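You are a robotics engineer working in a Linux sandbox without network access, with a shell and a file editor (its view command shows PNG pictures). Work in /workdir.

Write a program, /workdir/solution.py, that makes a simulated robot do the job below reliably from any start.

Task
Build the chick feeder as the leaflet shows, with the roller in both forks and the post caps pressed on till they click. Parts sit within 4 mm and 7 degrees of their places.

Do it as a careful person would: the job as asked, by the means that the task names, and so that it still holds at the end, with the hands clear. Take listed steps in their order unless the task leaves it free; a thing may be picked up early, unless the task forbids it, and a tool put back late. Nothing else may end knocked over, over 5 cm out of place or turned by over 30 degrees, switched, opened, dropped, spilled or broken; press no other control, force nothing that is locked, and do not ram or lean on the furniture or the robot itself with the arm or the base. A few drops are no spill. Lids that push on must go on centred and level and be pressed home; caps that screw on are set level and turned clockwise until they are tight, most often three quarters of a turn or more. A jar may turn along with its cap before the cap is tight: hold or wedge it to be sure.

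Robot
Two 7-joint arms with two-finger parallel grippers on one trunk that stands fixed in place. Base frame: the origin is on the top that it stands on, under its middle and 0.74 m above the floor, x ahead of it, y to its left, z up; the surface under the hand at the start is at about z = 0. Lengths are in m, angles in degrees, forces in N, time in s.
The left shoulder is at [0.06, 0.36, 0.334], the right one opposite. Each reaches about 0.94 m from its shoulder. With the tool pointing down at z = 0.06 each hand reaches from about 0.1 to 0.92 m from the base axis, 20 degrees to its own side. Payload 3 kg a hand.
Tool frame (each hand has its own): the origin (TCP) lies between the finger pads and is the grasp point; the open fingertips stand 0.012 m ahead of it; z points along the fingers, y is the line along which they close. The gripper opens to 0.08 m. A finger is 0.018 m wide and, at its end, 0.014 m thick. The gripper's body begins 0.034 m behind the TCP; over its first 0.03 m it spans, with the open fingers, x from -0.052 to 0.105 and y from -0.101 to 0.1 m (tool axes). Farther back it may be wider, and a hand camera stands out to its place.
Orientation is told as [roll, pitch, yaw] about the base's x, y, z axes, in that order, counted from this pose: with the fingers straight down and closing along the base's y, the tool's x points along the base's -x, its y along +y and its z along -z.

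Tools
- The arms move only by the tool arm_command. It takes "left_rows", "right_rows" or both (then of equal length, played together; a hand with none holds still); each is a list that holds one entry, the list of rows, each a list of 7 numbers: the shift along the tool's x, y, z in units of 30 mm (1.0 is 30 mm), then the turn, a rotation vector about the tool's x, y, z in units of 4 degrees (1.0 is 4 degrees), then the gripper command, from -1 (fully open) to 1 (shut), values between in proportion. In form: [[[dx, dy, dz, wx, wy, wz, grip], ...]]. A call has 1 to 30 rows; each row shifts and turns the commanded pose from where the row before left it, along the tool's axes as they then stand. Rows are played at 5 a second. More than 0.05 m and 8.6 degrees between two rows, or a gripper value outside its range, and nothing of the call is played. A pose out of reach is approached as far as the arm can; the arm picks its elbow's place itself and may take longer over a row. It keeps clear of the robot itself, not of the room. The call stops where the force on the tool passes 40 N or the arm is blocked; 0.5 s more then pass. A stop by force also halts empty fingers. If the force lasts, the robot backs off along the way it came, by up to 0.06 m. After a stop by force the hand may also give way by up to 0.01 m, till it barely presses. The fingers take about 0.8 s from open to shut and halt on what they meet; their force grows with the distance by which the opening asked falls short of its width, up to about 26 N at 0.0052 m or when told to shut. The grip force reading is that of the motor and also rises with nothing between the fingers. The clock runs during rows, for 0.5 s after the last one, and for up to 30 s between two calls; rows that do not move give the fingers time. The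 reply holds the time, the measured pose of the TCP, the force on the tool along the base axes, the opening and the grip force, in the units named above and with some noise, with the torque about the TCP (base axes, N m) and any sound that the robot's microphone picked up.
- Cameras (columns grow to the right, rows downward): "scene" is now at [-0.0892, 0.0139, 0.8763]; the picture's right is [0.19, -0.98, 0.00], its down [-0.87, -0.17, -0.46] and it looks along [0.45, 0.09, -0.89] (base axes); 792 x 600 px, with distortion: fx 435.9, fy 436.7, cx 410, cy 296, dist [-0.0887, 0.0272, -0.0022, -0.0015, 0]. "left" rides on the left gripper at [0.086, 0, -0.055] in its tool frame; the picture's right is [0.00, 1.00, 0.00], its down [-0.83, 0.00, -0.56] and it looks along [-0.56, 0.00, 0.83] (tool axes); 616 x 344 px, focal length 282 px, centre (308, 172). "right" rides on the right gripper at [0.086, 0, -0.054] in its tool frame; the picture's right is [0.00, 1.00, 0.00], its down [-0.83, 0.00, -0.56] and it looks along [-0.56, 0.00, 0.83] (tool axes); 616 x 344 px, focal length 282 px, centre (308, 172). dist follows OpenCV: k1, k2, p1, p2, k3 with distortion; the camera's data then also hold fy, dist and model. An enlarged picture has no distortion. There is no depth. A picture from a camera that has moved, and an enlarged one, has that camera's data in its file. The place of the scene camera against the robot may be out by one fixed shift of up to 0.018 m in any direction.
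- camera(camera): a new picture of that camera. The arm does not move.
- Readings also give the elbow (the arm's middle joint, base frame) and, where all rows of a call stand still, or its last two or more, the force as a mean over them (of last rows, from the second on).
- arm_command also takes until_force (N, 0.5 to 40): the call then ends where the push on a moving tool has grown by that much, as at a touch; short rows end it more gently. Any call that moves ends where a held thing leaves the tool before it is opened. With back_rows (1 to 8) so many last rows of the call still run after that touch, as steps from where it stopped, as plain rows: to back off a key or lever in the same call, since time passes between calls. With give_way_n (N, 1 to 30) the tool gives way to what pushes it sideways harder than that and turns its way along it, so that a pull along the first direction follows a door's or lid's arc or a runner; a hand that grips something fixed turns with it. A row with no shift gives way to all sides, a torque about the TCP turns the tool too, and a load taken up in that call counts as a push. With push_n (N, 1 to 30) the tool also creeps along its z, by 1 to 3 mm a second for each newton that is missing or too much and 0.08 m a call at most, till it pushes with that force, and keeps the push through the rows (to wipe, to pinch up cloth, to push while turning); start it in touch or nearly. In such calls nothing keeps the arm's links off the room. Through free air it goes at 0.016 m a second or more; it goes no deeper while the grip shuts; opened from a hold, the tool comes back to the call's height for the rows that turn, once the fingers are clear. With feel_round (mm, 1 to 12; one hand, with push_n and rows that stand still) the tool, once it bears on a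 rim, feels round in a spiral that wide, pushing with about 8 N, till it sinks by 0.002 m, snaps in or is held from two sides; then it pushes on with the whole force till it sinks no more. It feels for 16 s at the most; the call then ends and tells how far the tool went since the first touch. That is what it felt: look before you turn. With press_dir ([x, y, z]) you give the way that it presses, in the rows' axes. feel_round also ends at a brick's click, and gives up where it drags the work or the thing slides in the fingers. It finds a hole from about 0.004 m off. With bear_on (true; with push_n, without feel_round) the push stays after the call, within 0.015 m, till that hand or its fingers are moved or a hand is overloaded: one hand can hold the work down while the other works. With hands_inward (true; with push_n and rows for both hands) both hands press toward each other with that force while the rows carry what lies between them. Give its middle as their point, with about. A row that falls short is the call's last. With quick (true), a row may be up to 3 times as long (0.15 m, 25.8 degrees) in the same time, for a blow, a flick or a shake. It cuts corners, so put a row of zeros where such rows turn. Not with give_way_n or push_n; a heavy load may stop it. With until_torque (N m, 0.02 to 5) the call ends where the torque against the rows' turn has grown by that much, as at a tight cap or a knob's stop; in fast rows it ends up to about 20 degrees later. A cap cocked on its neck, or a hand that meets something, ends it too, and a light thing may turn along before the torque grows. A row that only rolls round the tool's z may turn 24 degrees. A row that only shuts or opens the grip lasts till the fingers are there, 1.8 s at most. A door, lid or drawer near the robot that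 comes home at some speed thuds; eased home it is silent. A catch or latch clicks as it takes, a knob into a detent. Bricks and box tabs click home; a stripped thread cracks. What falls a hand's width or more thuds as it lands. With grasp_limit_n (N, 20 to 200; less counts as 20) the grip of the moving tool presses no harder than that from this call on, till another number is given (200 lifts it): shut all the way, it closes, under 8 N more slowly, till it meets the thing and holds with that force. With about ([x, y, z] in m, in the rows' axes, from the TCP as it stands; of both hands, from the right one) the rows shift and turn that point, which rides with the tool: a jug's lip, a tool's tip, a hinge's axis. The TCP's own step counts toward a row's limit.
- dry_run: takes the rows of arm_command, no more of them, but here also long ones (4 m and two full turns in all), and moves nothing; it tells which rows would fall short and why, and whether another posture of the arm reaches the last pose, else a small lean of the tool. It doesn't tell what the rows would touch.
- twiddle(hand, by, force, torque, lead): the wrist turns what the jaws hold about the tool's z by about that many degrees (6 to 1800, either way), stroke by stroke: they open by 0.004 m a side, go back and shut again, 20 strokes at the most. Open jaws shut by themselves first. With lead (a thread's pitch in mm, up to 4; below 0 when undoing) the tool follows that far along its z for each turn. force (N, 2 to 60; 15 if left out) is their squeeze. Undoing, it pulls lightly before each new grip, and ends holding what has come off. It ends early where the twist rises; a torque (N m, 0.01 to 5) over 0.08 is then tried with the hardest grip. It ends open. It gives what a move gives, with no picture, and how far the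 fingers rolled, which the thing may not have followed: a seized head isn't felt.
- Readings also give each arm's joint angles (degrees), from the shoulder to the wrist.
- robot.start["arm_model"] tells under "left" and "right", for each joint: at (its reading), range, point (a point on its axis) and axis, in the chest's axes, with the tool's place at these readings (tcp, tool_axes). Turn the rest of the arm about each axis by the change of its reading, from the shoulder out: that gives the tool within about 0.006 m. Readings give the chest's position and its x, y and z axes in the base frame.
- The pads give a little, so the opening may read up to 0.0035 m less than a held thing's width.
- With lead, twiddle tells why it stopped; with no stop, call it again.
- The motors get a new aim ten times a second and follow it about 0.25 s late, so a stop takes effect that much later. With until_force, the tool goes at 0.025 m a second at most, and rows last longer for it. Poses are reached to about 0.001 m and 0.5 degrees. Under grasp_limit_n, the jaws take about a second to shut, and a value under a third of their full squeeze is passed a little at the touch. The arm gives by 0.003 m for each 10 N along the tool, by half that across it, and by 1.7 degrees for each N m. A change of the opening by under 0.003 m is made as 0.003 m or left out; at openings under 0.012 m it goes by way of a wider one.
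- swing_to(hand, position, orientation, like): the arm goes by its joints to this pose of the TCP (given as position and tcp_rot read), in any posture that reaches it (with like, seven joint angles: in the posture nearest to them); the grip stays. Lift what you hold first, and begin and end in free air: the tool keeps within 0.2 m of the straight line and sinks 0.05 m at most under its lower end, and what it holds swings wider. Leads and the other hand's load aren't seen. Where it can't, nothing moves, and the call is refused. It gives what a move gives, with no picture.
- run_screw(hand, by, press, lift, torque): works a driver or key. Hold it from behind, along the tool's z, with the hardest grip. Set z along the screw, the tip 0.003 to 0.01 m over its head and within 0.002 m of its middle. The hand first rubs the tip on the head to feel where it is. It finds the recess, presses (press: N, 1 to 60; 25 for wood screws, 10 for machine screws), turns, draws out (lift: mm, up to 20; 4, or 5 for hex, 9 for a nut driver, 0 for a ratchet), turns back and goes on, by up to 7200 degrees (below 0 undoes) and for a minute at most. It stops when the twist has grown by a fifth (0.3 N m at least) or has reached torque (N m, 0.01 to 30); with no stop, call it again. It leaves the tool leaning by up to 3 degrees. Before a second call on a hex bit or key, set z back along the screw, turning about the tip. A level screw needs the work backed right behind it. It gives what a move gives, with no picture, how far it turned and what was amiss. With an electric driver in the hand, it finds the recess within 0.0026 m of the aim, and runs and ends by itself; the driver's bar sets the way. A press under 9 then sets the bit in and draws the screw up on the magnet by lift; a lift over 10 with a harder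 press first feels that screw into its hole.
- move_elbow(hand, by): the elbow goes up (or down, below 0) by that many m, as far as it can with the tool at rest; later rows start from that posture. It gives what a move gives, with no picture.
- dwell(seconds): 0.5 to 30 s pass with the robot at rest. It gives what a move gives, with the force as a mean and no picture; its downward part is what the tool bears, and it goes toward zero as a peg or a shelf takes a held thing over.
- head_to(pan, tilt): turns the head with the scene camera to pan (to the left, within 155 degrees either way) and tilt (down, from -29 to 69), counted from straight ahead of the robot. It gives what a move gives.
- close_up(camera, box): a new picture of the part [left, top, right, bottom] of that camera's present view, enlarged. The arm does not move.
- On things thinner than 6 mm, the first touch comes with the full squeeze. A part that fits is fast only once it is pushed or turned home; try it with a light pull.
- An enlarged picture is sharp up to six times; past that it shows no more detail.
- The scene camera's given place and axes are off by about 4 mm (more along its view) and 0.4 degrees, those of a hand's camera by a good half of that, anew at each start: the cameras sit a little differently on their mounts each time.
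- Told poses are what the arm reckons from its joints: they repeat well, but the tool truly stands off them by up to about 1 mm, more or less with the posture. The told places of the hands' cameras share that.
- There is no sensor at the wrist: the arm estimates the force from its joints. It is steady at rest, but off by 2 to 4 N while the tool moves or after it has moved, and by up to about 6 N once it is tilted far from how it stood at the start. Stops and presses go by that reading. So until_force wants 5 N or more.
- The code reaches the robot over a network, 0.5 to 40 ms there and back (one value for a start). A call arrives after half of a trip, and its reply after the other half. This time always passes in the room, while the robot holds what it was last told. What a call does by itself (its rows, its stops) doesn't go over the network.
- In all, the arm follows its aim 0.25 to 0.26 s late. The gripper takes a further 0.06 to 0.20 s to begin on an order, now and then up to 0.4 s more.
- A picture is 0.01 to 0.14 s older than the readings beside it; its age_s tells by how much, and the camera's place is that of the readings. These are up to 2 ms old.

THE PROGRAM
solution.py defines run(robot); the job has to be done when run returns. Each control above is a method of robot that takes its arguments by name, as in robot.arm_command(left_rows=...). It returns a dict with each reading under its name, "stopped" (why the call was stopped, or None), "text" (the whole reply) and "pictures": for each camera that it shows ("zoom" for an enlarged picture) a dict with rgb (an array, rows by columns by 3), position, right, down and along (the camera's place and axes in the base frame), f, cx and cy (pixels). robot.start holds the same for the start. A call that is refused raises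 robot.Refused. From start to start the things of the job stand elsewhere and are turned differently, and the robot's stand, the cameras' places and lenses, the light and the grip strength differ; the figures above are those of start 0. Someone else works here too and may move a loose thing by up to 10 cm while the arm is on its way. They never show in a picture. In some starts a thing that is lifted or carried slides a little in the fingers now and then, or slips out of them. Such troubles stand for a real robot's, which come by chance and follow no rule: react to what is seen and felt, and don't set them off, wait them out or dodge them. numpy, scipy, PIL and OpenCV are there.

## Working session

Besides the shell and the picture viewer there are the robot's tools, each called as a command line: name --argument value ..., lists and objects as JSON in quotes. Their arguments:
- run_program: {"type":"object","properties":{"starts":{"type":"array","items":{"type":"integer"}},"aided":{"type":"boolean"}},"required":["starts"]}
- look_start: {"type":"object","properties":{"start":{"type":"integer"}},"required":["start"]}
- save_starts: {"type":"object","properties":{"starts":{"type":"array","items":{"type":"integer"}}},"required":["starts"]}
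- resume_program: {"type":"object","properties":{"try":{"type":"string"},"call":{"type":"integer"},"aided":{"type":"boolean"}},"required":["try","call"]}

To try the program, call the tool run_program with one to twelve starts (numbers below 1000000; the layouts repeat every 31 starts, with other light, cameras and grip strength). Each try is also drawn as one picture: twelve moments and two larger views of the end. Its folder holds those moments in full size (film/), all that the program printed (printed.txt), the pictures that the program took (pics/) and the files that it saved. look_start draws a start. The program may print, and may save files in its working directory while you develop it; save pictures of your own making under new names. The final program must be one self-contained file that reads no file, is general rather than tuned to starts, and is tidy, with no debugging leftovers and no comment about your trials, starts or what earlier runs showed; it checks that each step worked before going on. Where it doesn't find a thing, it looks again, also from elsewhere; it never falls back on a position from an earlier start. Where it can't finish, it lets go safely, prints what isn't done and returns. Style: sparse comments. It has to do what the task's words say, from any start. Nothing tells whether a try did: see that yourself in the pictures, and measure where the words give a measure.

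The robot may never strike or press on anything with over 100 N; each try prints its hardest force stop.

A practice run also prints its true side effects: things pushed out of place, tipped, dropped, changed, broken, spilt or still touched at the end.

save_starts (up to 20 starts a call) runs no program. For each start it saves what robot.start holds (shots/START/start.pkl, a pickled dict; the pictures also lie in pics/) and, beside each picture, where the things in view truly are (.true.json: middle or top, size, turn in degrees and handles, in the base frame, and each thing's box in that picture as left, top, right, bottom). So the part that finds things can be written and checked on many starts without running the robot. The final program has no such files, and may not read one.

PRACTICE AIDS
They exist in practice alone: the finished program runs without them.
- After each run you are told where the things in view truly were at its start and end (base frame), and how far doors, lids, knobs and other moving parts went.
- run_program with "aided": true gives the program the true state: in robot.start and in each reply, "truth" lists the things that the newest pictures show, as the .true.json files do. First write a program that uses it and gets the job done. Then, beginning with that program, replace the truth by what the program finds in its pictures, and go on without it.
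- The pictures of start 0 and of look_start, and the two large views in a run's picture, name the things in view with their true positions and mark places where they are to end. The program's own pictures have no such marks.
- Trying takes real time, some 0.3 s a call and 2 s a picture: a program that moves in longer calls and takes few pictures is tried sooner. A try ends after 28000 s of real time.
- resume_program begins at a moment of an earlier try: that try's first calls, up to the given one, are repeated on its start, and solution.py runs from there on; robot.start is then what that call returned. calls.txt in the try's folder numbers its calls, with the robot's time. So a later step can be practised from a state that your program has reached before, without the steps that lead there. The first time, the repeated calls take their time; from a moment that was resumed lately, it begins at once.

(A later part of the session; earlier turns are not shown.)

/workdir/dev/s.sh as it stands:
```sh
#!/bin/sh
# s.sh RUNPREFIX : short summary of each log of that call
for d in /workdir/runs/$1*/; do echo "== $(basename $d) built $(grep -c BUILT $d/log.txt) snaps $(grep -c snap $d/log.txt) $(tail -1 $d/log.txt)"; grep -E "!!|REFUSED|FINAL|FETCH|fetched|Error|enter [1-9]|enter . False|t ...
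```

run_program --starts '[187,188,189,190,191,193,194,196,197,198,199,202]' --aided true

```text
start 187: the program ran to its end; ended at 572 s after 466 calls; force stops 0; side effects: none; picture: runs/055_start187/film.png
truly, at the start (base frame, m): feed trough middle [0.185, 0.154, 0.02], turned -118.0 degrees; wire hoop middle [0.415, -0.149, 0.052], turned -90.0 degrees; wire hoop middle [0.415, -0.193, 0.052], turned -90.0 degrees; wire hoop middle [0.415, -0.237, 0.052], turned -90.0 degrees; wire hoop middle [0.415, -0.281, 0.052], turned -90.0 degrees; wire hoop middle [0.415, -0.325, 0.052], turned -90.0 degrees; trough divider middle [0.28, -0.15, 0.033], turned -90.0 degrees; forked post middle [0.375, 0.48, 0.076], turned -90.0 degrees; trough divider middle [0.28, -0.2, 0.033], turned -90.0 degrees; forked post middle [0.375, 0.405, 0.076], turned -90.0 degrees; guard roller middle [0.34, 0.335, 0.017], turned 0.0 degrees; post cap middle [0.521, -0.1, 0.009], turned 137.0 degrees; post cap middle [0.182, -0.265, 0.009], turned -135.0 degrees; leaflet middle [0.671, 0.098, 0.133], turned -90.0 degrees; feeder base middle [0.385, 0.09, 0.019], turned -90.0 degrees
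truly, at the end (base frame, m): feed trough middle [0.385, 0.091, 0.051], turned -90.0 degrees; wire hoop middle [0.385, -0.004, 0.064], turned -90.0 degrees; wire hoop middle [0.386, 0.041, 0.064], turned -90.0 degrees; wire hoop middle [0.385, 0.09, 0.064], turned -90.0 degrees; wire hoop middle [0.385, 0.138, 0.064], turned -90.0 degrees; wire hoop middle [0.385, 0.185, 0.064], turned -90.0 degrees; trough divider middle [0.385, 0.067, 0.063], turned -90.0 degrees; forked post middle [0.385, -0.052, 0.087], turned 90.0 degrees; trough divider middle [0.386, 0.115, 0.063], turned -90.0 degrees; forked post middle [0.385, 0.233, 0.087], turned -90.0 degrees; guard roller middle [0.385, 0.091, 0.136], turned -90.0 degrees; post cap middle [0.385, -0.052, 0.16], turned -180.0 degrees; post cap middle [0.385, 0.233, 0.16], turned -179.0 degrees
The feeder is built.

start 188: the program ran to its end; ended at 572 s after 474 calls; force stops 0; side effects: none; picture: runs/055_start188/film.png
truly, at the start (base frame, m): feed trough middle [0.205, 0.041, 0.02], turned -70.0 degrees; wire hoop middle [0.415, -0.249, 0.052], turned -90.0 degrees; wire hoop middle [0.415, -0.293, 0.052], turned -90.0 degrees; wire hoop middle [0.415, -0.337, 0.052], turned -90.0 degrees; wire hoop middle [0.415, -0.381, 0.052], turned -90.0 degrees; wire hoop middle [0.415, -0.425, 0.052], turned -90.0 degrees; trough divider middle [0.28, -0.25, 0.033], turned -90.0 degrees; forked post middle [0.375, 0.38, 0.076], turned -90.0 degrees; trough divider middle [0.28, -0.3, 0.033], turned -90.0 degrees; forked post middle [0.375, 0.305, 0.076], turned -90.0 degrees; guard roller middle [0.285, 0.372, 0.013], turned 90.0 degrees; post cap middle [0.524, -0.202, 0.009], turned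 -119.0 degrees; post cap middle [0.224, -0.161, 0.009], turned -144.0 degrees; leaflet middle [0.639, 0.067, 0.133], turned -96.0 degrees
truly, at the end (base frame, m): feed trough middle [0.384, -0.01, 0.051], turned -90.0 degrees; wire hoop middle [0.386, -0.108, 0.064], turned -90.0 degrees; wire hoop middle [0.386, -0.059, 0.064], turned -90.0 degrees; wire hoop middle [0.386, -0.01, 0.064], turned -91.0 degrees; wire hoop middle [0.385, 0.087, 0.064], turned -90.0 degrees; wire hoop middle [0.386, 0.038, 0.064], turned -89.0 degrees; trough divider middle [0.384, -0.034, 0.063], turned -90.0 degrees; forked post middle [0.385, 0.133, 0.087], turned -90.0 degrees; trough divider middle [0.384, 0.015, 0.063], turned -90.0 degrees; forked post middle [0.385, -0.153, 0.087], turned -90.0 degrees; guard roller middle [0.386, -0.011, 0.136], turned 90.0 degrees; post cap middle [0.385, 0.133, 0.16], turned -90.0 degrees; post cap middle [0.385, -0.153, 0.16], turned -90.0 degrees
The feeder is built.

start 189: the program ran to its end; ended at 591 s after 487 calls; force stops 0; side effects: none; picture: runs/055_start189/film.png
truly, at the start (base frame, m): feed trough middle [0.117, -0.047, 0.02], turned -100.0 degrees; wire hoop middle [0.365, -0.299, 0.052], turned -90.0 degrees; wire hoop middle [0.365, -0.343, 0.052], turned -90.0 degrees; wire hoop middle [0.365, -0.387, 0.052], turned -90.0 degrees; wire hoop middle [0.365, -0.431, 0.052], turned -90.0 degrees; wire hoop middle [0.365, -0.475, 0.052], turned -90.0 degrees; trough divider middle [0.23, -0.3, 0.033], turned -90.0 degrees; forked post middle [0.325, 0.33, 0.076], turned -90.0 degrees; trough divider middle [0.23, -0.35, 0.033], turned -90.0 degrees; forked post middle [0.325,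 0.255, 0.076], turned -90.0 degrees; guard roller middle [0.2, 0.185, 0.017], turned -174.0 degrees; post cap middle [0.032, -0.153, 0.009], turned 172.0 degrees; post cap middle [0.474, -0.249, 0.009], turned 128.0 degrees; leaflet middle [0.615, -0.127, 0.133], turned -90.0 degrees; feeder base middle [0.335, -0.06, 0.019], turned -90.0 degrees
truly, at the end (base frame, m): feed trough middle [0.336, -0.058, 0.051], turned -90.0 degrees; wire hoop middle [0.335, -0.155, 0.064], turned -90.0 degrees; wire hoop middle [0.335, -0.107, 0.064], turned -90.0 degrees; wire hoop middle [0.335, -0.013, 0.064], turned -90.0 degrees; wire hoop middle [0.335, -0.059, 0.064], turned 90.0 degrees; wire hoop middle [0.335, 0.039, 0.064], turned -90.0 degrees; trough divider middle [0.336, -0.082, 0.063], turned -90.0 degrees; forked post middle [0.336, 0.083, 0.087], turned -90.0 degrees; trough divider middle [0.336, -0.034, 0.063], turned -90.0 degrees; forked post middle [0.335, -0.202, 0.087], turned -90.0 degrees; guard roller middle [0.336, -0.059, 0.136], turned 90.0 degrees; post cap middle [0.336, 0.082, 0.16], turned 0.0 degrees; post cap middle [0.335, -0.202, 0.16], turned 88.0 degrees
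The feeder is built.

start 190: the program ran to its end; ended at 630 s after 499 calls; force stops 0; side effects: none; picture: runs/055_start190/film.png
truly, at the start (base frame, m): feed trough middle [0.121, -0.02, 0.02], turned 75.0 degrees; wire hoop middle [0.415, -0.249, 0.052], turned -90.0 degrees; wire hoop middle [0.415, -0.293, 0.052], turned -90.0 degrees; wire hoop middle [0.415, -0.337, 0.052], turned -90.0 degrees; wire hoop middle [0.415, -0.381, 0.052], turned -90.0 degrees; wire hoop middle [0.415, -0.425, 0.052], turned -90.0 degrees; trough divider middle [0.28, -0.25, 0.033], turned -90.0 degrees; forked post middle [0.375, 0.38, 0.076], turned -90.0 degrees; trough divider middle [0.28, -0.3, 0.033], turned -90.0 degrees; forked post middle [0.375, 0.305, 0.076], turned -90.0 degrees; guard roller middle [0.34, 0.235, 0.017], turned 0.0 degrees; post cap middle [0.485, -0.083, 0.009], turned 107.0 degrees; leaflet middle [0.633, -0.034, 0.133], turned -90.0 degrees; feeder base middle [0.385, -0.01, 0.019], turned -90.0 degrees
truly, at the end (base frame, m): feed trough middle [0.384, -0.009, 0.051], turned 90.0 degrees; wire hoop middle [0.385, -0.106, 0.064], turned -90.0 degrees; wire hoop middle [0.385, -0.058, 0.064], turned -90.0 degrees; wire hoop middle [0.385, -0.011, 0.064], turned -90.0 degrees; wire hoop middle [0.385, 0.086, 0.064], turned -90.0 degrees; wire hoop middle [0.385, 0.037, 0.064], turned -90.0 degrees; trough divider middle [0.384, -0.034, 0.063], turned -90.0 degrees; forked post middle [0.385, 0.133, 0.087], turned -90.0 degrees; trough divider middle [0.384, 0.015, 0.063], turned -90.0 degrees; forked post middle [0.385, -0.153, 0.087], turned -90.0 degrees; guard roller middle [0.386, -0.009, 0.136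], turned -90.0 degrees; post cap middle [0.385, -0.153, 0.16], turned 89.0 degrees; post cap middle [0.385, 0.133, 0.16], turned -90.0 degrees
The feeder is built.

start 191: the program ran to its end; ended at 587 s after 480 calls; force stops 0; side effects: none; picture: runs/055_start191/film.png
truly, at the start (base frame, m): feed trough middle [0.136, 0.05, 0.02], turned -66.0 degrees; wire hoop middle [0.365, -0.249, 0.052], turned -90.0 degrees; wire hoop middle [0.365, -0.293, 0.052], turned -90.0 degrees; wire hoop middle [0.365, -0.337, 0.052], turned -90.0 degrees; wire hoop middle [0.365, -0.381, 0.052], turned -90.0 degrees; wire hoop middle [0.365, -0.425, 0.052], turned -90.0 degrees; trough divider middle [0.23, -0.25, 0.033], turned -90.0 degrees; forked post middle [0.325, 0.38, 0.076], turned -90.0 degrees; trough divider middle [0.23, -0.3, 0.033], turned -90.0 degrees; forked post middle [0.325, 0.305, 0.076], turned -90.0 degrees; guard roller middle [0.29, 0.235, 0.017], turned 0.0 degrees; post cap middle [0.198, -0.386, 0.009], turned -67.0 degrees; post cap middle [0.173, -0.188, 0.009], turned -108.0 degrees; leaflet middle [0.555, -0.045, 0.133], turned -83.0 degrees; feeder base middle [0.335, -0.01, 0.019], turned -90.0 degrees
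truly, at the end (base frame, m): feed trough middle [0.334, -0.01, 0.051], turned -90.0 degrees; wire hoop middle [0.335, -0.106, 0.064], turned -90.0 degrees; wire hoop middle [0.336, -0.058, 0.064], turned -90.0 degrees; wire hoop middle [0.336, -0.01, 0.064], turned -90.0 degrees; wire hoop middle [0.335, 0.085, 0.064], turned -90.0 degrees; wire hoop middle [0.335, 0.038, 0.064], turned -90.0 degrees; trough divider middle [0.334, -0.035, 0.063], turned -90.0 degrees; forked post middle [0.335, 0.133, 0.087], turned -90.0 degrees; trough divider middle [0.335, 0.015, 0.063], turned -90.0 degrees; forked post middle [0.335, -0.153, 0.087], turned -90.0 degrees; guard roller middle [0.335, -0.008, 0.136], turned -90.0 degrees; post cap middle [0.335, 0.133, 0.16], turned -90.0 degrees; post cap middle [0.335, -0.153, 0.16], turned -90.0 degrees
The feeder is built.

start 193: the program ran to its end; ended at 592 s after 495 calls; force stops 0; side effects: none; picture: runs/055_start193/film.png
truly, at the start (base frame, m): feed trough middle [0.178, 0.058, 0.02], turned 122.0 degrees; wire hoop middle [0.415, -0.1, 0.052], turned -90.0 degrees; wire hoop middle [0.415, -0.144, 0.052], turned -90.0 degrees; wire hoop middle [0.415, -0.188, 0.052], turned -90.0 degrees; wire hoop middle [0.415, -0.232, 0.052], turned -90.0 degrees; wire hoop middle [0.415, -0.276, 0.052], turned -90.0 degrees; trough divider middle [0.28, -0.1, 0.033], turned -90.0 degrees; forked post middle [0.375, 0.53, 0.076], turned -90.0 degrees; trough divider middle [0.28, -0.15, 0.033], turned -90.0 degrees; forked post middle [0.375, 0.455, 0.076], turned -90.0 degrees; guard roller middle [0.34, 0.385, 0.017], turned 0.0 degrees; post cap middle [0.37, -0.315, 0.009], turned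 107.0 degrees; post cap middle [0.198, -0.213, 0.009], turned 4.0 degrees; leaflet middle [0.596, 0.062, 0.133], turned -86.0 degrees; feeder base middle [0.385, 0.14, 0.019], turned -90.0 degrees
truly, at the end (base frame, m): feed trough middle [0.385, 0.141, 0.051], turned 90.0 degrees; wire hoop middle [0.385, 0.045, 0.064], turned -90.0 degrees; wire hoop middle [0.385, 0.092, 0.064], turned -90.0 degrees; wire hoop middle [0.385, 0.14, 0.064], turned -90.0 degrees; wire hoop middle [0.385, 0.189, 0.064], turned -90.0 degrees; wire hoop middle [0.385, 0.234, 0.064], turned -90.0 degrees; trough divider middle [0.385, 0.116, 0.063], turned -90.0 degrees; forked post middle [0.385, -0.003, 0.087], turned 90.0 degrees; trough divider middle [0.385, 0.165, 0.063], turned -90.0 degrees; forked post middle [0.385, 0.283, 0.087], turned -90.0 degrees; guard roller middle [0.386, 0.14, 0.136], turned -90.0 degrees; post cap middle [0.385, -0.003, 0.16], turned 89.0 degrees; post cap middle [0.385, 0.283, 0.16], turned 1.0 degrees
The feeder is built.

start 194: the program ran to its end; ended at 2500 s after 2155 calls; force stops 0; side effects: none; picture: runs/055_start194/film.png
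truly, at the start (base frame, m): feed trough middle [0.187, 0.125, 0.02], turned -119.0 degrees; wire hoop middle [0.415, -0.15, 0.052], turned -90.0 degrees; wire hoop middle [0.415, -0.194, 0.052], turned -90.0 degrees; wire hoop middle [0.415, -0.238, 0.052], turned -90.0 degrees; wire hoop middle [0.415, -0.282, 0.052], turned -90.0 degrees; wire hoop middle [0.415, -0.326, 0.052], turned -90.0 degrees; trough divider middle [0.28, -0.15, 0.033], turned -90.0 degrees; forked post middle [0.375, 0.48, 0.076], turned -90.0 degrees; trough divider middle [0.28, -0.2, 0.033], turned -90.0 degrees; forked post middle [0.375, 0.405, 0.076], turned -90.0 degrees; guard roller middle [0.525, 0.197, 0.013], turned -82.0 degrees; post cap middle [0.62, -0.265, 0.009], turned 53.0 degrees; post cap middle [0.263, -0.417, 0.009], turned 110.0 degrees; leaflet middle [0.676, 0.087, 0.133], turned -90.0 degrees; feeder base middle [0.385, 0.09, 0.019], turned -90.0 degrees
truly, at the end (base frame, m): feed trough middle [0.384, 0.091, 0.051], turned -90.0 degrees; wire hoop middle [0.384, -0.004, 0.064], turned -90.0 degrees; wire hoop middle [0.384, 0.043, 0.064], turned -90.0 degrees; wire hoop middle [0.385, 0.091, 0.064], turned -90.0 degrees; wire hoop middle [0.385, 0.137, 0.064], turned -90.0 degrees; wire hoop middle [0.384, 0.187, 0.064], turned -90.0 degrees; trough divider middle [0.384, 0.067, 0.063], turned -90.0 degrees; forked post middle [0.385, -0.053, 0.087], turned 90.0 degrees; trough divider middle [0.384, 0.115, 0.063], turned -90.0 degrees; forked post middle [0.384, 0.234, 0.087], turned -90.0 degrees; guard roller middle [0.384, 0.093, 0.136], turned -90.0 degrees; post cap middle [0.385, -0.055, 0.16], turned 90.0 degrees; post cap middle [0.384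, 0.234, 0.16], turned 91.0 degrees
The feeder is built.

start 196: the program ran to its end; ended at 551 s after 471 calls; force stops 0; side effects: none; picture: runs/055_start196/film.png
truly, at the start (base frame, m): feed trough middle [0.22, 0.02, 0.02], turned 98.0 degrees; wire hoop middle [0.415, -0.15, 0.052], turned -90.0 degrees; wire hoop middle [0.415, -0.194, 0.052], turned -90.0 degrees; wire hoop middle [0.415, -0.238, 0.052], turned -90.0 degrees; wire hoop middle [0.415, -0.282, 0.052], turned -90.0 degrees; wire hoop middle [0.415, -0.326, 0.052], turned -90.0 degrees; trough divider middle [0.28, -0.15, 0.033], turned -90.0 degrees; forked post middle [0.375, 0.48, 0.076], turned -90.0 degrees; trough divider middle [0.28, -0.2, 0.033], turned -90.0 degrees; forked post middle [0.375, 0.405, 0.076], turned -90.0 degrees; guard roller middle [0.34, 0.335, 0.017], turned 0.0 degrees; post cap middle [0.432, -0.395, 0.009], turned -67.0 degrees; post cap middle [0.143, -0.221, 0.009], turned 146.0 degrees; leaflet middle [0.652, 0.006, 0.133], turned -81.0 degrees; feeder base middle [0.385, 0.09, 0.019], turned -90.0 degrees
truly, at the end (base frame, m): feed trough middle [0.385, 0.09, 0.051], turned 90.0 degrees; wire hoop middle [0.386, -0.006, 0.064], turned -90.0 degrees; wire hoop middle [0.385, 0.042, 0.064], turned -90.0 degrees; wire hoop middle [0.385, 0.09, 0.064], turned -90.0 degrees; wire hoop middle [0.385, 0.136, 0.064], turned -90.0 degrees; wire hoop middle [0.385, 0.184, 0.064], turned -90.0 degrees; trough divider middle [0.385, 0.065, 0.063], turned -90.0 degrees; forked post middle [0.385, -0.053, 0.087], turned 90.0 degrees; trough divider middle [0.385, 0.113, 0.063], turned -90.0 degrees; forked post middle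 [0.385, 0.233, 0.087], turned -90.0 degrees; guard roller middle [0.385, 0.092, 0.136], turned -90.0 degrees; post cap middle [0.385, -0.052, 0.16], turned 0.0 degrees; post cap middle [0.385, 0.233, 0.16], turned 91.0 degrees
The feeder is built.

start 197: the program ran to its end; ended at 553 s after 470 calls; force stops 0; side effects: none; picture: runs/055_start197/film.png
truly, at the start (base frame, m): feed trough middle [0.175, 0.05, 0.02], turned -118.0 degrees; wire hoop middle [0.415, -0.25, 0.052], turned -90.0 degrees; wire hoop middle [0.415, -0.294, 0.052], turned -90.0 degrees; wire hoop middle [0.415, -0.338, 0.052], turned -90.0 degrees; wire hoop middle [0.415, -0.382, 0.052], turned -90.0 degrees; wire hoop middle [0.415, -0.426, 0.052], turned -90.0 degrees; trough divider middle [0.28, -0.25, 0.033], turned -90.0 degrees; forked post middle [0.375, 0.38, 0.076], turned -90.0 degrees; trough divider middle [0.28, -0.3, 0.033], turned -90.0 degrees; forked post middle [0.375, 0.305, 0.076], turned -90.0 degrees; guard roller middle [0.34, 0.235, 0.017], turned 0.0 degrees; post cap middle [0.161, -0.245, 0.009], turned -11.0 degrees; post cap middle [0.525, -0.137, 0.009], turned -32.0 degrees; leaflet middle [0.686, 0.025, 0.133], turned -87.0 degrees; feeder base middle [0.385, -0.01, 0.019], turned -90.0 degrees
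truly, at the end (base frame, m): feed trough middle [0.385, -0.01, 0.051], turned -90.0 degrees; wire hoop middle [0.385, -0.106, 0.064], turned -90.0 degrees; wire hoop middle [0.386, -0.058, 0.064], turned -90.0 degrees; wire hoop middle [0.386, -0.01, 0.064], turned -90.0 degrees; wire hoop middle [0.385, 0.087, 0.064], turned -90.0 degrees; wire hoop middle [0.385, 0.038, 0.064], turned -90.0 degrees; trough divider middle [0.385, -0.034, 0.063], turned -90.0 degrees; forked post middle [0.385, 0.133, 0.087], turned -90.0 degrees; trough divider middle [0.385, 0.014, 0.063], turned -90.0 degrees; forked post middle [0.385, -0.153, 0.087], turned -90.0 degrees; guard roller middle [0.385, -0.009, 0.136], turned -90.0 degrees; post cap middle [0.385, 0.133, 0.16], turned -90.0 degrees; post cap middle [0.385, -0.153, 0.16], turned 0.0 degrees
The feeder is built.

start 198: the program ran to its end; ended at 582 s after 487 calls; force stops 0; side effects: none; picture: runs/055_start198/film.png
truly, at the start (base frame, m): feed trough middle [0.116, 0.03, 0.02], turned 80.0 degrees; wire hoop middle [0.415, -0.149, 0.052], turned -90.0 degrees; wire hoop middle [0.415, -0.193, 0.052], turned -90.0 degrees; wire hoop middle [0.415, -0.237, 0.052], turned -90.0 degrees; wire hoop middle [0.415, -0.281, 0.052], turned -90.0 degrees; wire hoop middle [0.415, -0.325, 0.052], turned -90.0 degrees; trough divider middle [0.28, -0.15, 0.033], turned -90.0 degrees; forked post middle [0.375, 0.48, 0.076], turned -90.0 degrees; trough divider middle [0.28, -0.2, 0.033], turned -90.0 degrees; forked post middle [0.375, 0.405, 0.076], turned -90.0 degrees; guard roller middle [0.34, 0.335, 0.017], turned 0.0 degrees; post cap middle [0.317, -0.277, 0.009], turned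 115.0 degrees; post cap middle [0.22, -0.019, 0.009], turned 33.0 degrees; leaflet middle [0.621, -0.003, 0.133], turned -85.0 degrees; feeder base middle [0.385, 0.09, 0.019], turned -90.0 degrees
truly, at the end (base frame, m): feed trough middle [0.385, 0.089, 0.051], turned 90.0 degrees; wire hoop middle [0.386, 0.042, 0.064], turned -90.0 degrees; wire hoop middle [0.386, -0.006, 0.064], turned -90.0 degrees; wire hoop middle [0.385, 0.092, 0.064], turned -90.0 degrees; wire hoop middle [0.384, 0.138, 0.064], turned -90.0 degrees; wire hoop middle [0.385, 0.186, 0.064], turned -89.0 degrees; trough divider middle [0.386, 0.065, 0.063], turned -90.0 degrees; forked post middle [0.385, -0.053, 0.087], turned 90.0 degrees; trough divider middle [0.386, 0.113, 0.063], turned -90.0 degrees; forked post middle [0.385, 0.232, 0.087], turned -90.0 degrees; guard roller middle [0.385, 0.089, 0.136], turned -90.0 degrees; post cap middle [0.385, -0.053, 0.16], turned -180.0 degrees; post cap middle [0.385, 0.23, 0.16], turned 0.0 degrees
The feeder is built.

start 199: the program ran to its end; ended at 724 s after 552 calls; force stops 0; side effects: none; picture: runs/055_start199/film.png
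truly, at the start (base frame, m): feed trough middle [0.24, -0.21, 0.02], turned -90.0 degrees; wire hoop middle [0.415, -0.45, 0.052], turned -90.0 degrees; wire hoop middle [0.415, -0.494, 0.052], turned -90.0 degrees; wire hoop middle [0.415, -0.538, 0.052], turned -90.0 degrees; wire hoop middle [0.415, -0.582, 0.052], turned -90.0 degrees; wire hoop middle [0.415, -0.626, 0.052], turned -90.0 degrees; trough divider middle [0.28, -0.45, 0.033], turned -90.0 degrees; forked post middle [0.375, 0.18, 0.076], turned -90.0 degrees; trough divider middle [0.28, -0.5, 0.033], turned -90.0 degrees; forked post middle [0.375, 0.105, 0.076], turned -90.0 degrees; guard roller middle [0.127, -0.142, 0.013], turned 87.0 degrees; leaflet middle [0.607, -0.161, 0.133], turned -77.0 degrees; feeder base middle [0.385, -0.21, 0.019], turned -90.0 degrees
truly, at the end (base frame, m): feed trough middle [0.385, -0.209, 0.051], turned 90.0 degrees; wire hoop middle [0.385, -0.114, 0.064], turned 90.0 degrees; wire hoop middle [0.386, -0.306, 0.064], turned -90.0 degrees; wire hoop middle [0.385, -0.26, 0.064], turned -90.0 degrees; wire hoop middle [0.385, -0.211, 0.064], turned -90.0 degrees; wire hoop middle [0.385, -0.162, 0.064], turned -90.0 degrees; trough divider middle [0.385, -0.185, 0.063], turned -90.0 degrees; forked post middle [0.385, -0.067, 0.087], turned -90.0 degrees; trough divider middle [0.385, -0.233, 0.063], turned -90.0 degrees; forked post middle [0.385, -0.353, 0.087], turned -90.0 degrees; guard roller middle [0.385, -0.211, 0.136], turned 90.0 degrees; post cap middle [0.385, -0.353, 0.16], turned -89.0 degrees; post cap middle [0.385, -0.067, 0.16], turned 1.0 degrees
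The feeder is built.

start 202: the program ran to its end; ended at 642 s after 516 calls; force stops 0; side effects: none; picture: runs/055_start202/film.png
truly, at the start (base frame, m): feed trough middle [0.168, -0.089, 0.02], turned 76.0 degrees; wire hoop middle [0.365, -0.299, 0.052], turned -90.0 degrees; wire hoop middle [0.365, -0.343, 0.052], turned -90.0 degrees; wire hoop middle [0.365, -0.387, 0.052], turned -90.0 degrees; wire hoop middle [0.365, -0.431, 0.052], turned -90.0 degrees; wire hoop middle [0.365, -0.475, 0.052], turned -90.0 degrees; trough divider middle [0.23, -0.3, 0.033], turned -90.0 degrees; forked post middle [0.325, 0.33, 0.076], turned -90.0 degrees; trough divider middle [0.23, -0.35, 0.033], turned -90.0 degrees; forked post middle [0.325, 0.255, 0.076], turned -90.0 degrees; guard roller middle [0.086, 0.143, 0.013], turned -27.0 degrees; post cap middle [0.184, -0.254, 0.009], turned 155.0 degrees; leaflet middle [0.604, -0.128, 0.133], turned -99.0 degrees; feeder base middle [0.335, -0.06, 0.019], turned -90.0 degrees
truly, at the end (base frame, m): feed trough middle [0.335, -0.06, 0.051], turned 90.0 degrees; wire hoop middle [0.335, -0.156, 0.064], turned -90.0 degrees; wire hoop middle [0.335, -0.108, 0.064], turned -90.0 degrees; wire hoop middle [0.336, 0.034, 0.064], turned -90.0 degrees; wire hoop middle [0.335, -0.06, 0.064], turned -90.0 degrees; wire hoop middle [0.335, -0.012, 0.064], turned -90.0 degrees; trough divider middle [0.335, -0.084, 0.063], turned -90.0 degrees; forked post middle [0.335, 0.083, 0.087], turned -90.0 degrees; trough divider middle [0.335, -0.036, 0.063], turned -89.0 degrees; forked post middle [0.335, -0.203, 0.087], turned -90.0 degrees; guard roller middle [0.335, -0.058, 0.136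], turned -90.0 degrees; post cap middle [0.335, -0.202, 0.16], turned 180.0 degrees; post cap middle [0.335, 0.083, 0.16], turned 90.0 degrees
The feeder is built.
```

```bash
cd /workdir; N=6 W=100 dev/s.sh 055 | grep -v "enter 0 False\|enter 1 True"; grep -E "PICK|!!|FETCH|fetched|BUILT" runs/055_start194/log.txt | cut -c1-140 | head -90
```

```text
== 055_start187 built 13 snaps 2 END t=572 calls 466 real 675 cpu 67
 FINAL trough 1.0/0 divider 1.4/0 hoop 2.0/3 post 1.1/0 roller 1.0/0 cap 1.0/0
== 055_start188 built 13 snaps 2 END t=572 calls 474 real 681 cpu 65
 FINAL trough 1.0/0 divider 1.4/0 hoop 2.2/3 post 0.5/0 roller 1.4/0 cap 0.0/0
== 055_start189 built 13 snaps 2 END t=591 calls 487 real 711 cpu 75
 #452 REFUSED swing_to {'hand': 'left', 'position': [0.03232764405640921, -0.1540833534539465, 0.1019
 !! Refusal the left arm cannot swing there: it found no way there; nothing moved
 FINAL trough 2.2/0 divider 2.2/0 hoop 3.0/3 post 1.1/1 roller 1.4/0 cap 1.4/1
== 055_start190 built 13 snaps 2 END t=630 calls 499 real 728 cpu 99
 FETCH cap [486.2 -82.7 0.0][0.0 0.0 -163.5]
 fetched True [590.4 -440.3 0.0][0.2 0.2 106.6]
 #480 REFUSED swing_to {'hand': 'right', 'position': [0.5610222347448729, -0.4453523751016055, 0.1465
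 !! Refusal the right arm cannot swing there: it found no way there; nothing moved
 FINAL trough 1.4/0 divider 1.4/0 hoop 1.0/2 post 0.5/0 roller 1.4/0 cap 0.0/0
== 055_start191 built 13 snaps 2 END t=587 calls 480 real 703 cpu 74
 FINAL trough 1.0/0 divider 1.4/0 hoop 1.0/2 post 0.5/0 roller 2.0/0 cap 0.0/0
== 055_start193 built 13 snaps 2 END t=592 calls 495 real 714 cpu 68
 FINAL trough 1.0/0 divider 1.0/0 hoop 2.0/3 post 0.5/0 roller 1.0/0 cap 0.0/0
== 055_start194 built 13 snaps 2 END t=2500 calls 2155 real 2867 cpu 327
 FETCH roller [524.0 197.0 15.0][0.0 0.0 -82.0]
 fetched True [590.3 479.4 13.0][0.0 -0.1 -82.1]
 enter 1 False -0.5
 enter 2 False 2.1
 enter 3 False 0.5
== 055_start196 built 13 snaps 2 END t=551 calls 471 real 668 cpu 67
 FINAL trough 0.0/0 divider 1.0/0 hoop 2.0/3 post 0.5/0 roller 2.0/0 cap 1.0/0
== 055_start197 built 13 snaps 2 END t=553 calls 470 real 662 cpu 67
 FINAL trough 0.0/0 divider 0.0/0 hoop 1.0/2 post 0.5/0 roller 1.0/0 cap 0.0/0
== 055_start198 built 13 snaps 2 END t=582 calls 487 real 700 cpu 69
 FINAL trough 1.0/0 divider 1.4/0 hoop 2.0/3 post 1.1/1 roller 1.0/0 cap 3.0/1
== 055_start199 built 13 snaps 2 END t=724 calls 552 real 811 cpu 126
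 FETCH cap [93.1 -532.4 0.0][0.0 0.0 -101.6]
 fetched True [590.5 -519.9 0.0][-0.2 0.1 -11.6]
 !! Moved the trough has been moved
 #468 t=610 swing r {} [567.8 -481.6 138.8] F [-1.9, 1.3, -1.0] w 0.0 stopped (right hand): the held 
 !! Dropped the cap slipped out of the fingers
 FINAL trough 1.0/0 divider 1.0/0 hoop 2.0/2 post 0.5/0 roller 1.0/0 cap 0.0/0
== 055_start202 built 13 snaps 2 END t=642 calls 516 real 787 cpu 106
 FETCH cap [184.4 -254.6 0.0][0.0 0.0 154.8]
 fetched False [184.4 -254.6 0.0][0.0 0.0 154.8]
 FETCH cap [184.4 -254.6 0.0][0.0 0.0 154.8]
 fetched True [150.1 -160.6 0.0][-0.2 -0.0 155.1]
FETCH roller [524.0 197.0 15.0][0.0 0.0 -82.0]
#33 t=67 PICK roller left cost 9.3 tool [-120.0 0.0 3.0][0.0 -0.0 0.0] part [524.0 197.0 15.0][0.0 0.0 -82.0]
  fetched True [590.3 479.4 13.0][0.0 -0.1 -82.1]
#54 t=96 PICK trough right cost 0.6 tool [0.0 0.0 26.0][0.0 -0.0 0.0] part [186.9 124.4 0.0][0.0 0.0 61.6]
  BUILT trough 0.83 [-0.68 1.08 -0.61][0.09 0.06 0.18] err[1.0 -0.1 -0.3] tilt 0
#88 t=139 PICK divider left cost 0.4 tool [0.0 0.0 52.0][0.0 -0.0 90.0] part [279.6 -150.2 4.0][0.0 0.0 -89.9]
  BUILT divider 0.53 [-0.50 0.47 -0.01][-0.27 -0.21 0.03] err[-1.4 0.9 -0.4] tilt 0
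#117 t=175 PICK divider left cost 0.4 tool [0.0 0.0 52.0][0.0 -0.0 -90.0] part [279.0 -199.7 4.0][0.0 0.0 89.9]
  BUILT divider 0.51 [-0.34 0.25 0.22][-0.02 -0.20 0.74] err[-1.0 -0.5 -0.2] tilt 0
#145 t=207 PICK hoop right cost 0.4 tool [0.0 0.0 93.7][0.0 -0.0 90.0] part [415.3 -147.0 3.7][0.0 -3.2 90.1]
  BUILT hoop 0.71 [0.11 2.05 0.55][-0.74 0.47 -0.98] err[1.7 1.1 1.0] tilt 2
#180 t=246 PICK hoop right cost 0.2 tool [0.0 0.0 93.7][0.0 -0.0 90.0] part [415.8 -191.5 3.7][-0.0 -2.8 90.2]
  BUILT hoop 0.70 [0.14 0.84 0.67][0.80 0.36 0.09] err[1.8 0.4 1.2] tilt 0
#212 t=280 PICK hoop right cost 0.4 tool [0.0 0.0 93.7][0.0 -0.0 90.0] part [414.8 -234.2 3.7][-0.0 -3.7 90.2]
  BUILT hoop 0.70 [0.42 1.43 0.39][0.81 0.47 0.36] err[1.2 1.1 1.0] tilt 0
#246 t=316 PICK hoop left cost 0.5 tool [0.0 0.0 93.7][0.0 -0.0 90.0] part [415.3 -278.9 3.7][0.0 3.1 -89.8]
  BUILT hoop 0.71 [-0.22 -0.00 -0.79][2.67 -0.61 -0.27] err[-1.7 -0.6 -0.7] tilt 3
#282 t=357 PICK hoop left cost 0.7 tool [0.0 0.0 93.7][0.0 -0.0 90.0] part [416.0 -323.6 3.7][0.0 2.7 -89.8]
  BUILT hoop 0.74 [0.01 0.99 -0.52][0.81 -0.89 -0.45] err[-0.6 -0.1 -0.3] tilt 0
#316 t=395 PICK post left cost 1.8 tool [0.0 0.0 133.0][0.0 -0.0 0.0] part [373.0 479.0 3.0][0.0 0.0 89.4]
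  BUILT post 0.73 [-0.09 -0.37 -1.67][0.09 0.19 0.13] err[-1.3 -1.0 -1.8] tilt 0
#343 t=429 PICK post right cost 1.7 tool [0.0 0.0 134.9][0.0 -15.0 0.0] part [373.5 404.1 3.0][0.0 0.0 89.6]
  !! Trouble the post does not go in
#528 t=616 PICK post left cost 1.8 tool [0.0 0.0 134.9][0.0 15.0 -90.0] part [375.2 405.5 2.9][0.1 0.2 90.2]
  !! Trouble the post does not go in
#691 t=778 PICK post left cost 3.8 tool [0.0 0.0 134.9][0.0 -15.0 90.0] part [373.6 404.8 3.3][0.1 0.1 89.8]
  !! Trouble the post does not go in
#854 t=943 PICK post right cost 4.4 tool [0.0 0.0 134.9][0.0 15.0 180.0] part [374.9 404.1 3.2][-0.2 0.0 89.5]
  !! Trouble the post does not go in
#1045 t=1153 PICK post left cost 6.3 tool [0.0 0.0 134.9][0.0 15.0 0.0] part [375.5 404.7 2.7][-0.1 0.1 89.1]
  !! Trouble the post does not go in
  !! Blocked the post met something on its way down
#1234 t=1377 PICK post left cost 1.5 tool [-3.0 -0.0 10.0][180.0 90.0 0.0] part [458.7 629.1 13.0][151.9 90.0 0.0]
  !! Trouble the post does not go in
  !! Blocked the post cannot be brought to its place
#1439 t=1630 PICK post right cost 0.9 tool [0.0 0.0 133.0][0.0 -0.0 0.0] part [224.4 -43.1 0.2][-0.1 -0.0 29.5]
  !! Trouble the post does not go in
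#1614 t=1834 PICK post left cost 1.8 tool [0.0 0.0 133.0][0.0 -0.0 90.0] part [226.0 -42.7 0.1][0.2 -0.1 -150.2]
  BUILT post 0.76 [1.77 -0.18 -0.05][0.07 0.77 0.05] err[-2.5 -0.7 0.0] tilt 0
#1643 t=1872 PICK roller left cost 0.5 tool [0.0 0.0 3.0][0.0 -0.0 0.0] part [590.3 479.4 13.0][0.0 -0.1 -82.1]
  BUILT roller 0.83 [3.56 0.25 0.05][0.07 0.00 0.00] err[-1.1 1.1 0.7] tilt 0
#1673 t=1908 PICK cap right cost 0.3 tool [0.0 0.0 15.0][0.0 -0.0 180.0] part [621.4 -265.1 0.0][0.0 0.0 -126.2]
  !! Trouble the cap does not go in
#1878 t=2166 PICK cap right cost 1.0 tool [0.0 0.0 15.0][0.0 -0.0 90.0] part [620.0 -265.7 -0.5][0.2 -0.3 -126.4]
  !! Trouble the cap does not go in
#2074 t=2392 PICK cap right cost 2.8 tool [0.0 0.0 15.0][0.0 -0.0 -90.0] part [620.5 -265.6 -0.1][-0.2 0.1 -125.3]
  BUILT cap 0.89 [0.00 0.00 0.00][0.00 0.00 0.00] err[-4.0 0.9 1.4] tilt 1
#2111 t=2441 PICK cap left cost 3.9 tool [0.0 0.0 16.9][0.0 -15.0 110.0] part [264.3 -417.7 0.0][0.0 0.0 109.4]
  BUILT cap 0.88 [0.00 0.00 0.00][0.00 0.00 0.00] err[-3.6 0.6 1.0] tilt 0
```

```bash
cd /workdir && L=runs/055_start194/log.txt; head -1 $L | cut -c1-400; n=$(grep -n "^#316" $L | cut -d: -f1); sed -n "$n,$((n+62))p" $L | cut -c1-220
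```

```text
  #18 t=41 swing l {} [412.0 90.1 152.3] F [-1.2, -0.1, 0.0] w 0.08  ['posture off 12: [33.4, 1.2, 4.0, 148.3, -0.4, 30.4, -142.6] vs [  22.    1.   16.  148.   -1.   31. -142.]']
#316 t=395 PICK post left cost 1.8 tool [0.0 0.0 133.0][0.0 -0.0 0.0] part [373.0 479.0 3.0][0.0 0.0 89.4]
  sight pic 108 0.73 0.76 [1.86 0.06 -0.34][-0.17 0.02 0.77] err[-0.1 -0.7 -0.8] tilt 0
  sight pic 109 0.64 0.65 [0.03 0.14 0.04][-0.01 -0.00 -0.02] err[-0.1 -0.6 -0.8] tilt 0
  #324 t=405 arm_c l {'until_force': 7} [374.8 479.3 135.0] F [-0.1, 0.2, 1.5] w 0.0436  
  sight pic 110 0.60 0.63 [0.13 0.12 -0.25][-0.02 -0.04 0.24] err[-0.0 -0.5 -1.0] tilt 0
  held [25.6] hold vs nominal [-0.92 0.19 -0.35][-0.08 -0.20 -0.07]
  measure pic 111 sup [0.63 0.70] [64 63 63] dhold [-1.09 -0.07 -0.13][0.15 0.31 -0.33] vs seat [0.47 -0.60 68.97][0.16 0.13 0.02] dbase [-1.44 0.17 -0.00] err[-2.0 -1.0 -0.3] tilt 0
  #334 t=418 arm_c l {'until_force': 8} [384.0 -52.4 174.6] F [0.4, 0.0, 0.6] w 0.0256  
  measure pic 113 sup [0.63 0.29] [59 60 61 61 60 60 28 39] dhold [0.56 -0.06 -0.21][0.05 -0.18 0.01] vs seat [-0.12 0.34 27.30][0.22 0.05 -0.02] dbase [0.29 -0.11 0.03] err[-1.3 -1.2 -0.9] tilt 0
  #337 t=422 arm_c l {'until_force': 6} [383.9 -52.4 164.8] F [0.2, 0.2, 1.2] w 0.0256  
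  lower ->17.5 (entry 24) False
  enter 0 True -6.5
  #338 t=426 arm_c l {'until_force': 10} [383.9 -52.5 146.4] F [0.5, -1.4, 3.4] w 0.0256  
  lower ->-0.9 (entry 24) False
  measure pic 115 sup [0.60 0.00] [60 61 61 62 62 53 27 39] dhold [-0.21 -0.51 0.00][-0.05 0.06 0.05] vs seat [-0.14 -0.06 -0.95][0.17 0.11 -0.01] dbase [-0.37 -0.20 0.04] err[-1.5 -1.8 -1.1] tilt 0
  let go, spring 1.2
  BUILT post 0.73 [-0.09 -0.37 -1.67][0.09 0.19 0.13] err[-1.3 -1.0 -1.8] tilt 0
#343 t=429 PICK post right cost 1.7 tool [0.0 0.0 134.9][0.0 -15.0 0.0] part [373.5 404.1 3.0][0.0 0.0 89.6]
  sight pic 118 0.73 0.70 [1.97 1.63 -0.20][-0.15 0.07 0.53] err[0.6 0.9 -0.7] tilt 0
  sight pic 119 0.64 0.65 [0.15 -0.07 0.10][-0.04 -0.07 -0.07] err[0.6 0.9 -0.6] tilt 0
  #351 t=442 arm_c r {'until_force': 7} [375.9 405.6 137.5] F [0.0, 0.2, 0.3] w 0.0436  
  sight pic 120 0.63 0.63 [0.08 0.22 0.01][0.07 -0.03 0.07] err[0.7 1.0 -0.6] tilt 0
  held [25.6] hold vs nominal [0.41 -0.08 -0.45][0.03 0.02 -0.03]
  measure pic 121 sup [0.68 0.48] [57 63 63] dhold [-0.03 1.19 -0.51][-0.26 0.12 -0.00] vs seat [0.76 0.23 68.88][-0.16 0.18 0.17] dbase [-0.53 0.93 0.01] err[0.8 1.9 -0.4] tilt 0
  #360 t=452 arm_c r {'until_force': 8} [382.0 231.8 177.4] F [2.2, -1.3, -0.1] w 0.0256  
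  measure pic 123 sup [0.67 0.30] [52 52 52 48 48 58 35 33] dhold [-0.18 -0.42 0.57][0.12 0.05 0.03] vs seat [1.24 0.37 28.24][-0.05 0.22 0.09] dbase [-1.39 -0.57 0.08] err[0.6 1.3 0.1] tilt 0
  #368 t=459 arm_c r {'until_force': 6} [380.9 232.0 172.3] F [0.8, 0.0, 0.1] w 0.0256 stopped in row 5 (right hand): the force on the tool changed by as much as was asked; the commanded  
  lower ->23.4 (entry 24) True
  #372 t=463 arm_c r {'until_force': 8} [358.5 253.0 172.2] F [0.1, 0.8, 0.2] w 0.0256 stopped in row 2 (right hand): the force on the tool changed by as much as was asked; the commanded  
  enter 0 False 3.2
  measure pic 125 sup [0.70 0.00] [70 71 71] dhold [0.04 -0.18 -0.37][0.06 0.01 0.10] vs seat [0.07 -2.76 28.80][-9.77 -9.82 0.10] dbase [0.92 0.81 0.02] err[1.1 1.1 -1.4] tilt 14
  #376 t=467 arm_c r {'until_force': 8} [381.0 233.3 177.2] F [-0.6, 0.3, -0.5] w 0.0256  
  watch 0 t=469
  measure pic 127 sup [0.68 0.69] [68 67 68] dhold [0.01 -0.50 0.36][-0.23 0.05 0.06] vs seat [1.15 -0.33 28.89][-0.41 0.07 -0.02] dbase [-1.27 -0.59 -0.00] err[1.0 1.2 -0.3] tilt 0
  #385 t=474 arm_c r {'until_force': 6} [379.4 232.8 172.4] F [-0.4, 0.1, 0.5] w 0.0256 stopped in row 5 (right hand): the force on the tool changed by as much as was asked; the commanded  
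  lower ->23.5 (entry 24) True
  #388 t=477 arm_c r {'until_force': 8} [400.7 254.2 169.1] F [-0.4, 0.0, -0.6] w 0.0256  
  #389 t=478 arm_c r {'until_force': 8} [404.3 257.7 169.0] F [0.0, -2.1, -1.4] w 0.0256  
  #390 t=480 arm_c r {'until_force': 8} [393.4 247.3 171.4] F [2.0, -0.6, 1.4] w 0.0256  
  #391 t=482 arm_c r {'until_force': 8} [382.0 235.6 172.2] F [1.7, -0.3, 7.7] w 0.0256  
  #392 t=482 arm_c r {'until_force': 8} [380.4 234.3 172.4] F [2.9, 2.3, 5.3] w 0.0256  
  enter 1 False -0.5
  measure pic 129 sup [0.67 0.66] [67 65 66] dhold [-0.44 -1.20 -0.19][-0.53 0.16 -0.04] vs seat [-0.03 -0.97 24.89][-0.64 -0.07 -0.22] dbase [-0.13 0.25 0.01] err[0.6 1.1 -0.3] tilt 0
  #396 t=484 arm_c r {'until_force': 8} [379.5 233.4 177.2] F [0.6, 0.0, -1.4] w 0.0256  
  watch 0 t=484
  measure pic 131 sup [0.64 0.73] [59 66 65] dhold [0.51 -1.08 3.19][-0.35 -0.22 -0.12] vs seat [0.82 -1.11 31.27][-0.49 -0.29 -0.32] dbase [-0.16 0.24 0.00] err[1.0 1.0 3.1] tilt 0
  #399 t=486 arm_c r {'until_force': 8} [379.5 233.4 173.5] F [0.4, -1.5, -0.6] w 0.0256  
  #403 t=490 arm_c r {'until_force': 6} [379.6 234.1 172.3] F [0.9, -0.8, -0.3] w 0.0256 stopped in row 6 (right hand): the force on the tool changed by as much as was asked; the commanded  
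  lower ->26.4 (entry 24) True
  #406 t=493 arm_c r {'until_force': 8} [357.7 254.5 172.2] F [0.1, -0.8, 5.0] w 0.0256  
  #407 t=494 arm_c r {'until_force': 8} [354.9 257.8 171.8] F [1.8, -0.3, 3.7] w 0.0256  
  #408 t=496 arm_c r {'until_force': 8} [365.4 247.4 173.1] F [0.3, -0.8, 5.7] w 0.0256  
  #409 t=498 arm_c r {'until_force': 8} [377.0 236.1 172.1] F [0.1, -0.2, 6.7] w 0.0256  
  #410 t=498 arm_c r {'until_force': 8} [378.7 234.7 172.0] F [-1.3, 1.5, 5.9] w 0.0256  
  enter 2 False 2.1
  measure pic 133 sup [0.69 0.59] [60 66 68] dhold [-0.11 -0.90 -3.24][-0.77 0.09 -0.05] vs seat [-0.71 -0.49 23.28][-0.55 -0.00 0.12] dbase [0.08 -0.12 -0.03] err[1.0 1.6 -0.9] tilt 0
  #414 t=501 arm_c r {'until_force': 8} [378.7 231.7 177.4] F [0.8, -0.2, -1.8] w 0.0256  
  watch 0 t=502
  measure pic 135 sup [0.64 0.79] [61 67 67] dhold [0.21 0.05 1.57][0.35 -0.12 -0.03] vs seat [0.55 -0.18 29.54][0.10 -0.13 0.10] dbase [0.09 0.35 0.01] err[1.2 1.5 1.4] tilt 1
  #421 t=506 arm_c r {'until_force': 6} [378.8 232.8 172.2] F [0.6, -0.9, -0.6] w 0.0256 stopped in row 4 (right hand): the force on the tool changed by as much as was asked; the commanded  
  lower ->24.6 (entry 24) True
  #425 t=510 arm_c r {'until_force': 8} [400.7 255.5 169.5] F [0.2, -0.2, -0.6] w 0.0256  
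  #426 t=511 arm_c r {'until_force': 8} [404.6 258.7 168.7] F [-1.0, -3.6, 0.0] w 0.0256  
```

```bash
cd /workdir && grep -n "    def \|^class \|^def " src/h_job.py
```

```text
9:class Moved(Trouble):
13:class Blocked(Trouble):
17:class Step:
20:    def __init__(self, shape, x, z, entry):
26:def leaflet_steps():
32:def nearest_twin(shape, T, like):
36:class Job:
37:    def __init__(self, robot):
43:    def swing(self, hand, q, T=None, splits=4):
60:    def travel(self, hand, T, q):
75:    def park(self, *hands):
84:    def peek(self, hands, points, distance, headings, slant=34, come_back=False):
100:    def survey(self):
127:    def calibrate(self):
148:    def settle(self, base):
157:    def missing(self, shape):
160:    def spot(self, view):
172:    def search(self):
192:    def review(self):
212:    def retrieve(self, part, overview):
234:    def anchor(self, view, held=()):
240:    def forget(self, part, near=None):
244:    def sight(self, hand, part, views, doubt):
263:    def grip(self, plan):
273:        def over(height):
276:        def room_at(T):
312:    def pick(self, plan):
324:    def hand_over(self, giver, plan):
337:    def taker(self, step):
342:    def seat(self, step, like=None):
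349:    def seated(self, step, T, mm):
355:    def watch(self, hand):
362:    def measure(self, hand, step, watched=False):
386:    def in_fingers(self, hand, views):
400:    def mouth(self, hand, step):
404:    def bring(self, hand, T):
411:    def height(self, hand, step):
414:    def lower(self, hand, step, to, force=6):
419:    def hook(self, hand, step, side):
425:        def tilted(aside, depth, angle):
436:    def enter(self, hand, step, attempt):
438:        def blocked():
448:    def insert(self, hand, step):
468:    def press(self, hand, step):
483:    def let_go(self, hand):
494:    def carry_to(self, hand, seats, height):
506:    def set_down(self, hand, spots, early=8 * MM):
521:    def seats(self, step):
524:    def fetch(self, part, step, to_come=()):
537:    def look_ahead(self):
547:    def choose(self, step):
566:    def build(self, step):
589:    def put_away(self, hand):
604:    def free(self, hand):
618:    def lay_down(self, hand):
624:    def by_load(self):
627:    def complete(self, step):
639:    def work(self):
644:    def leave(self):
653:def run(robot):
```

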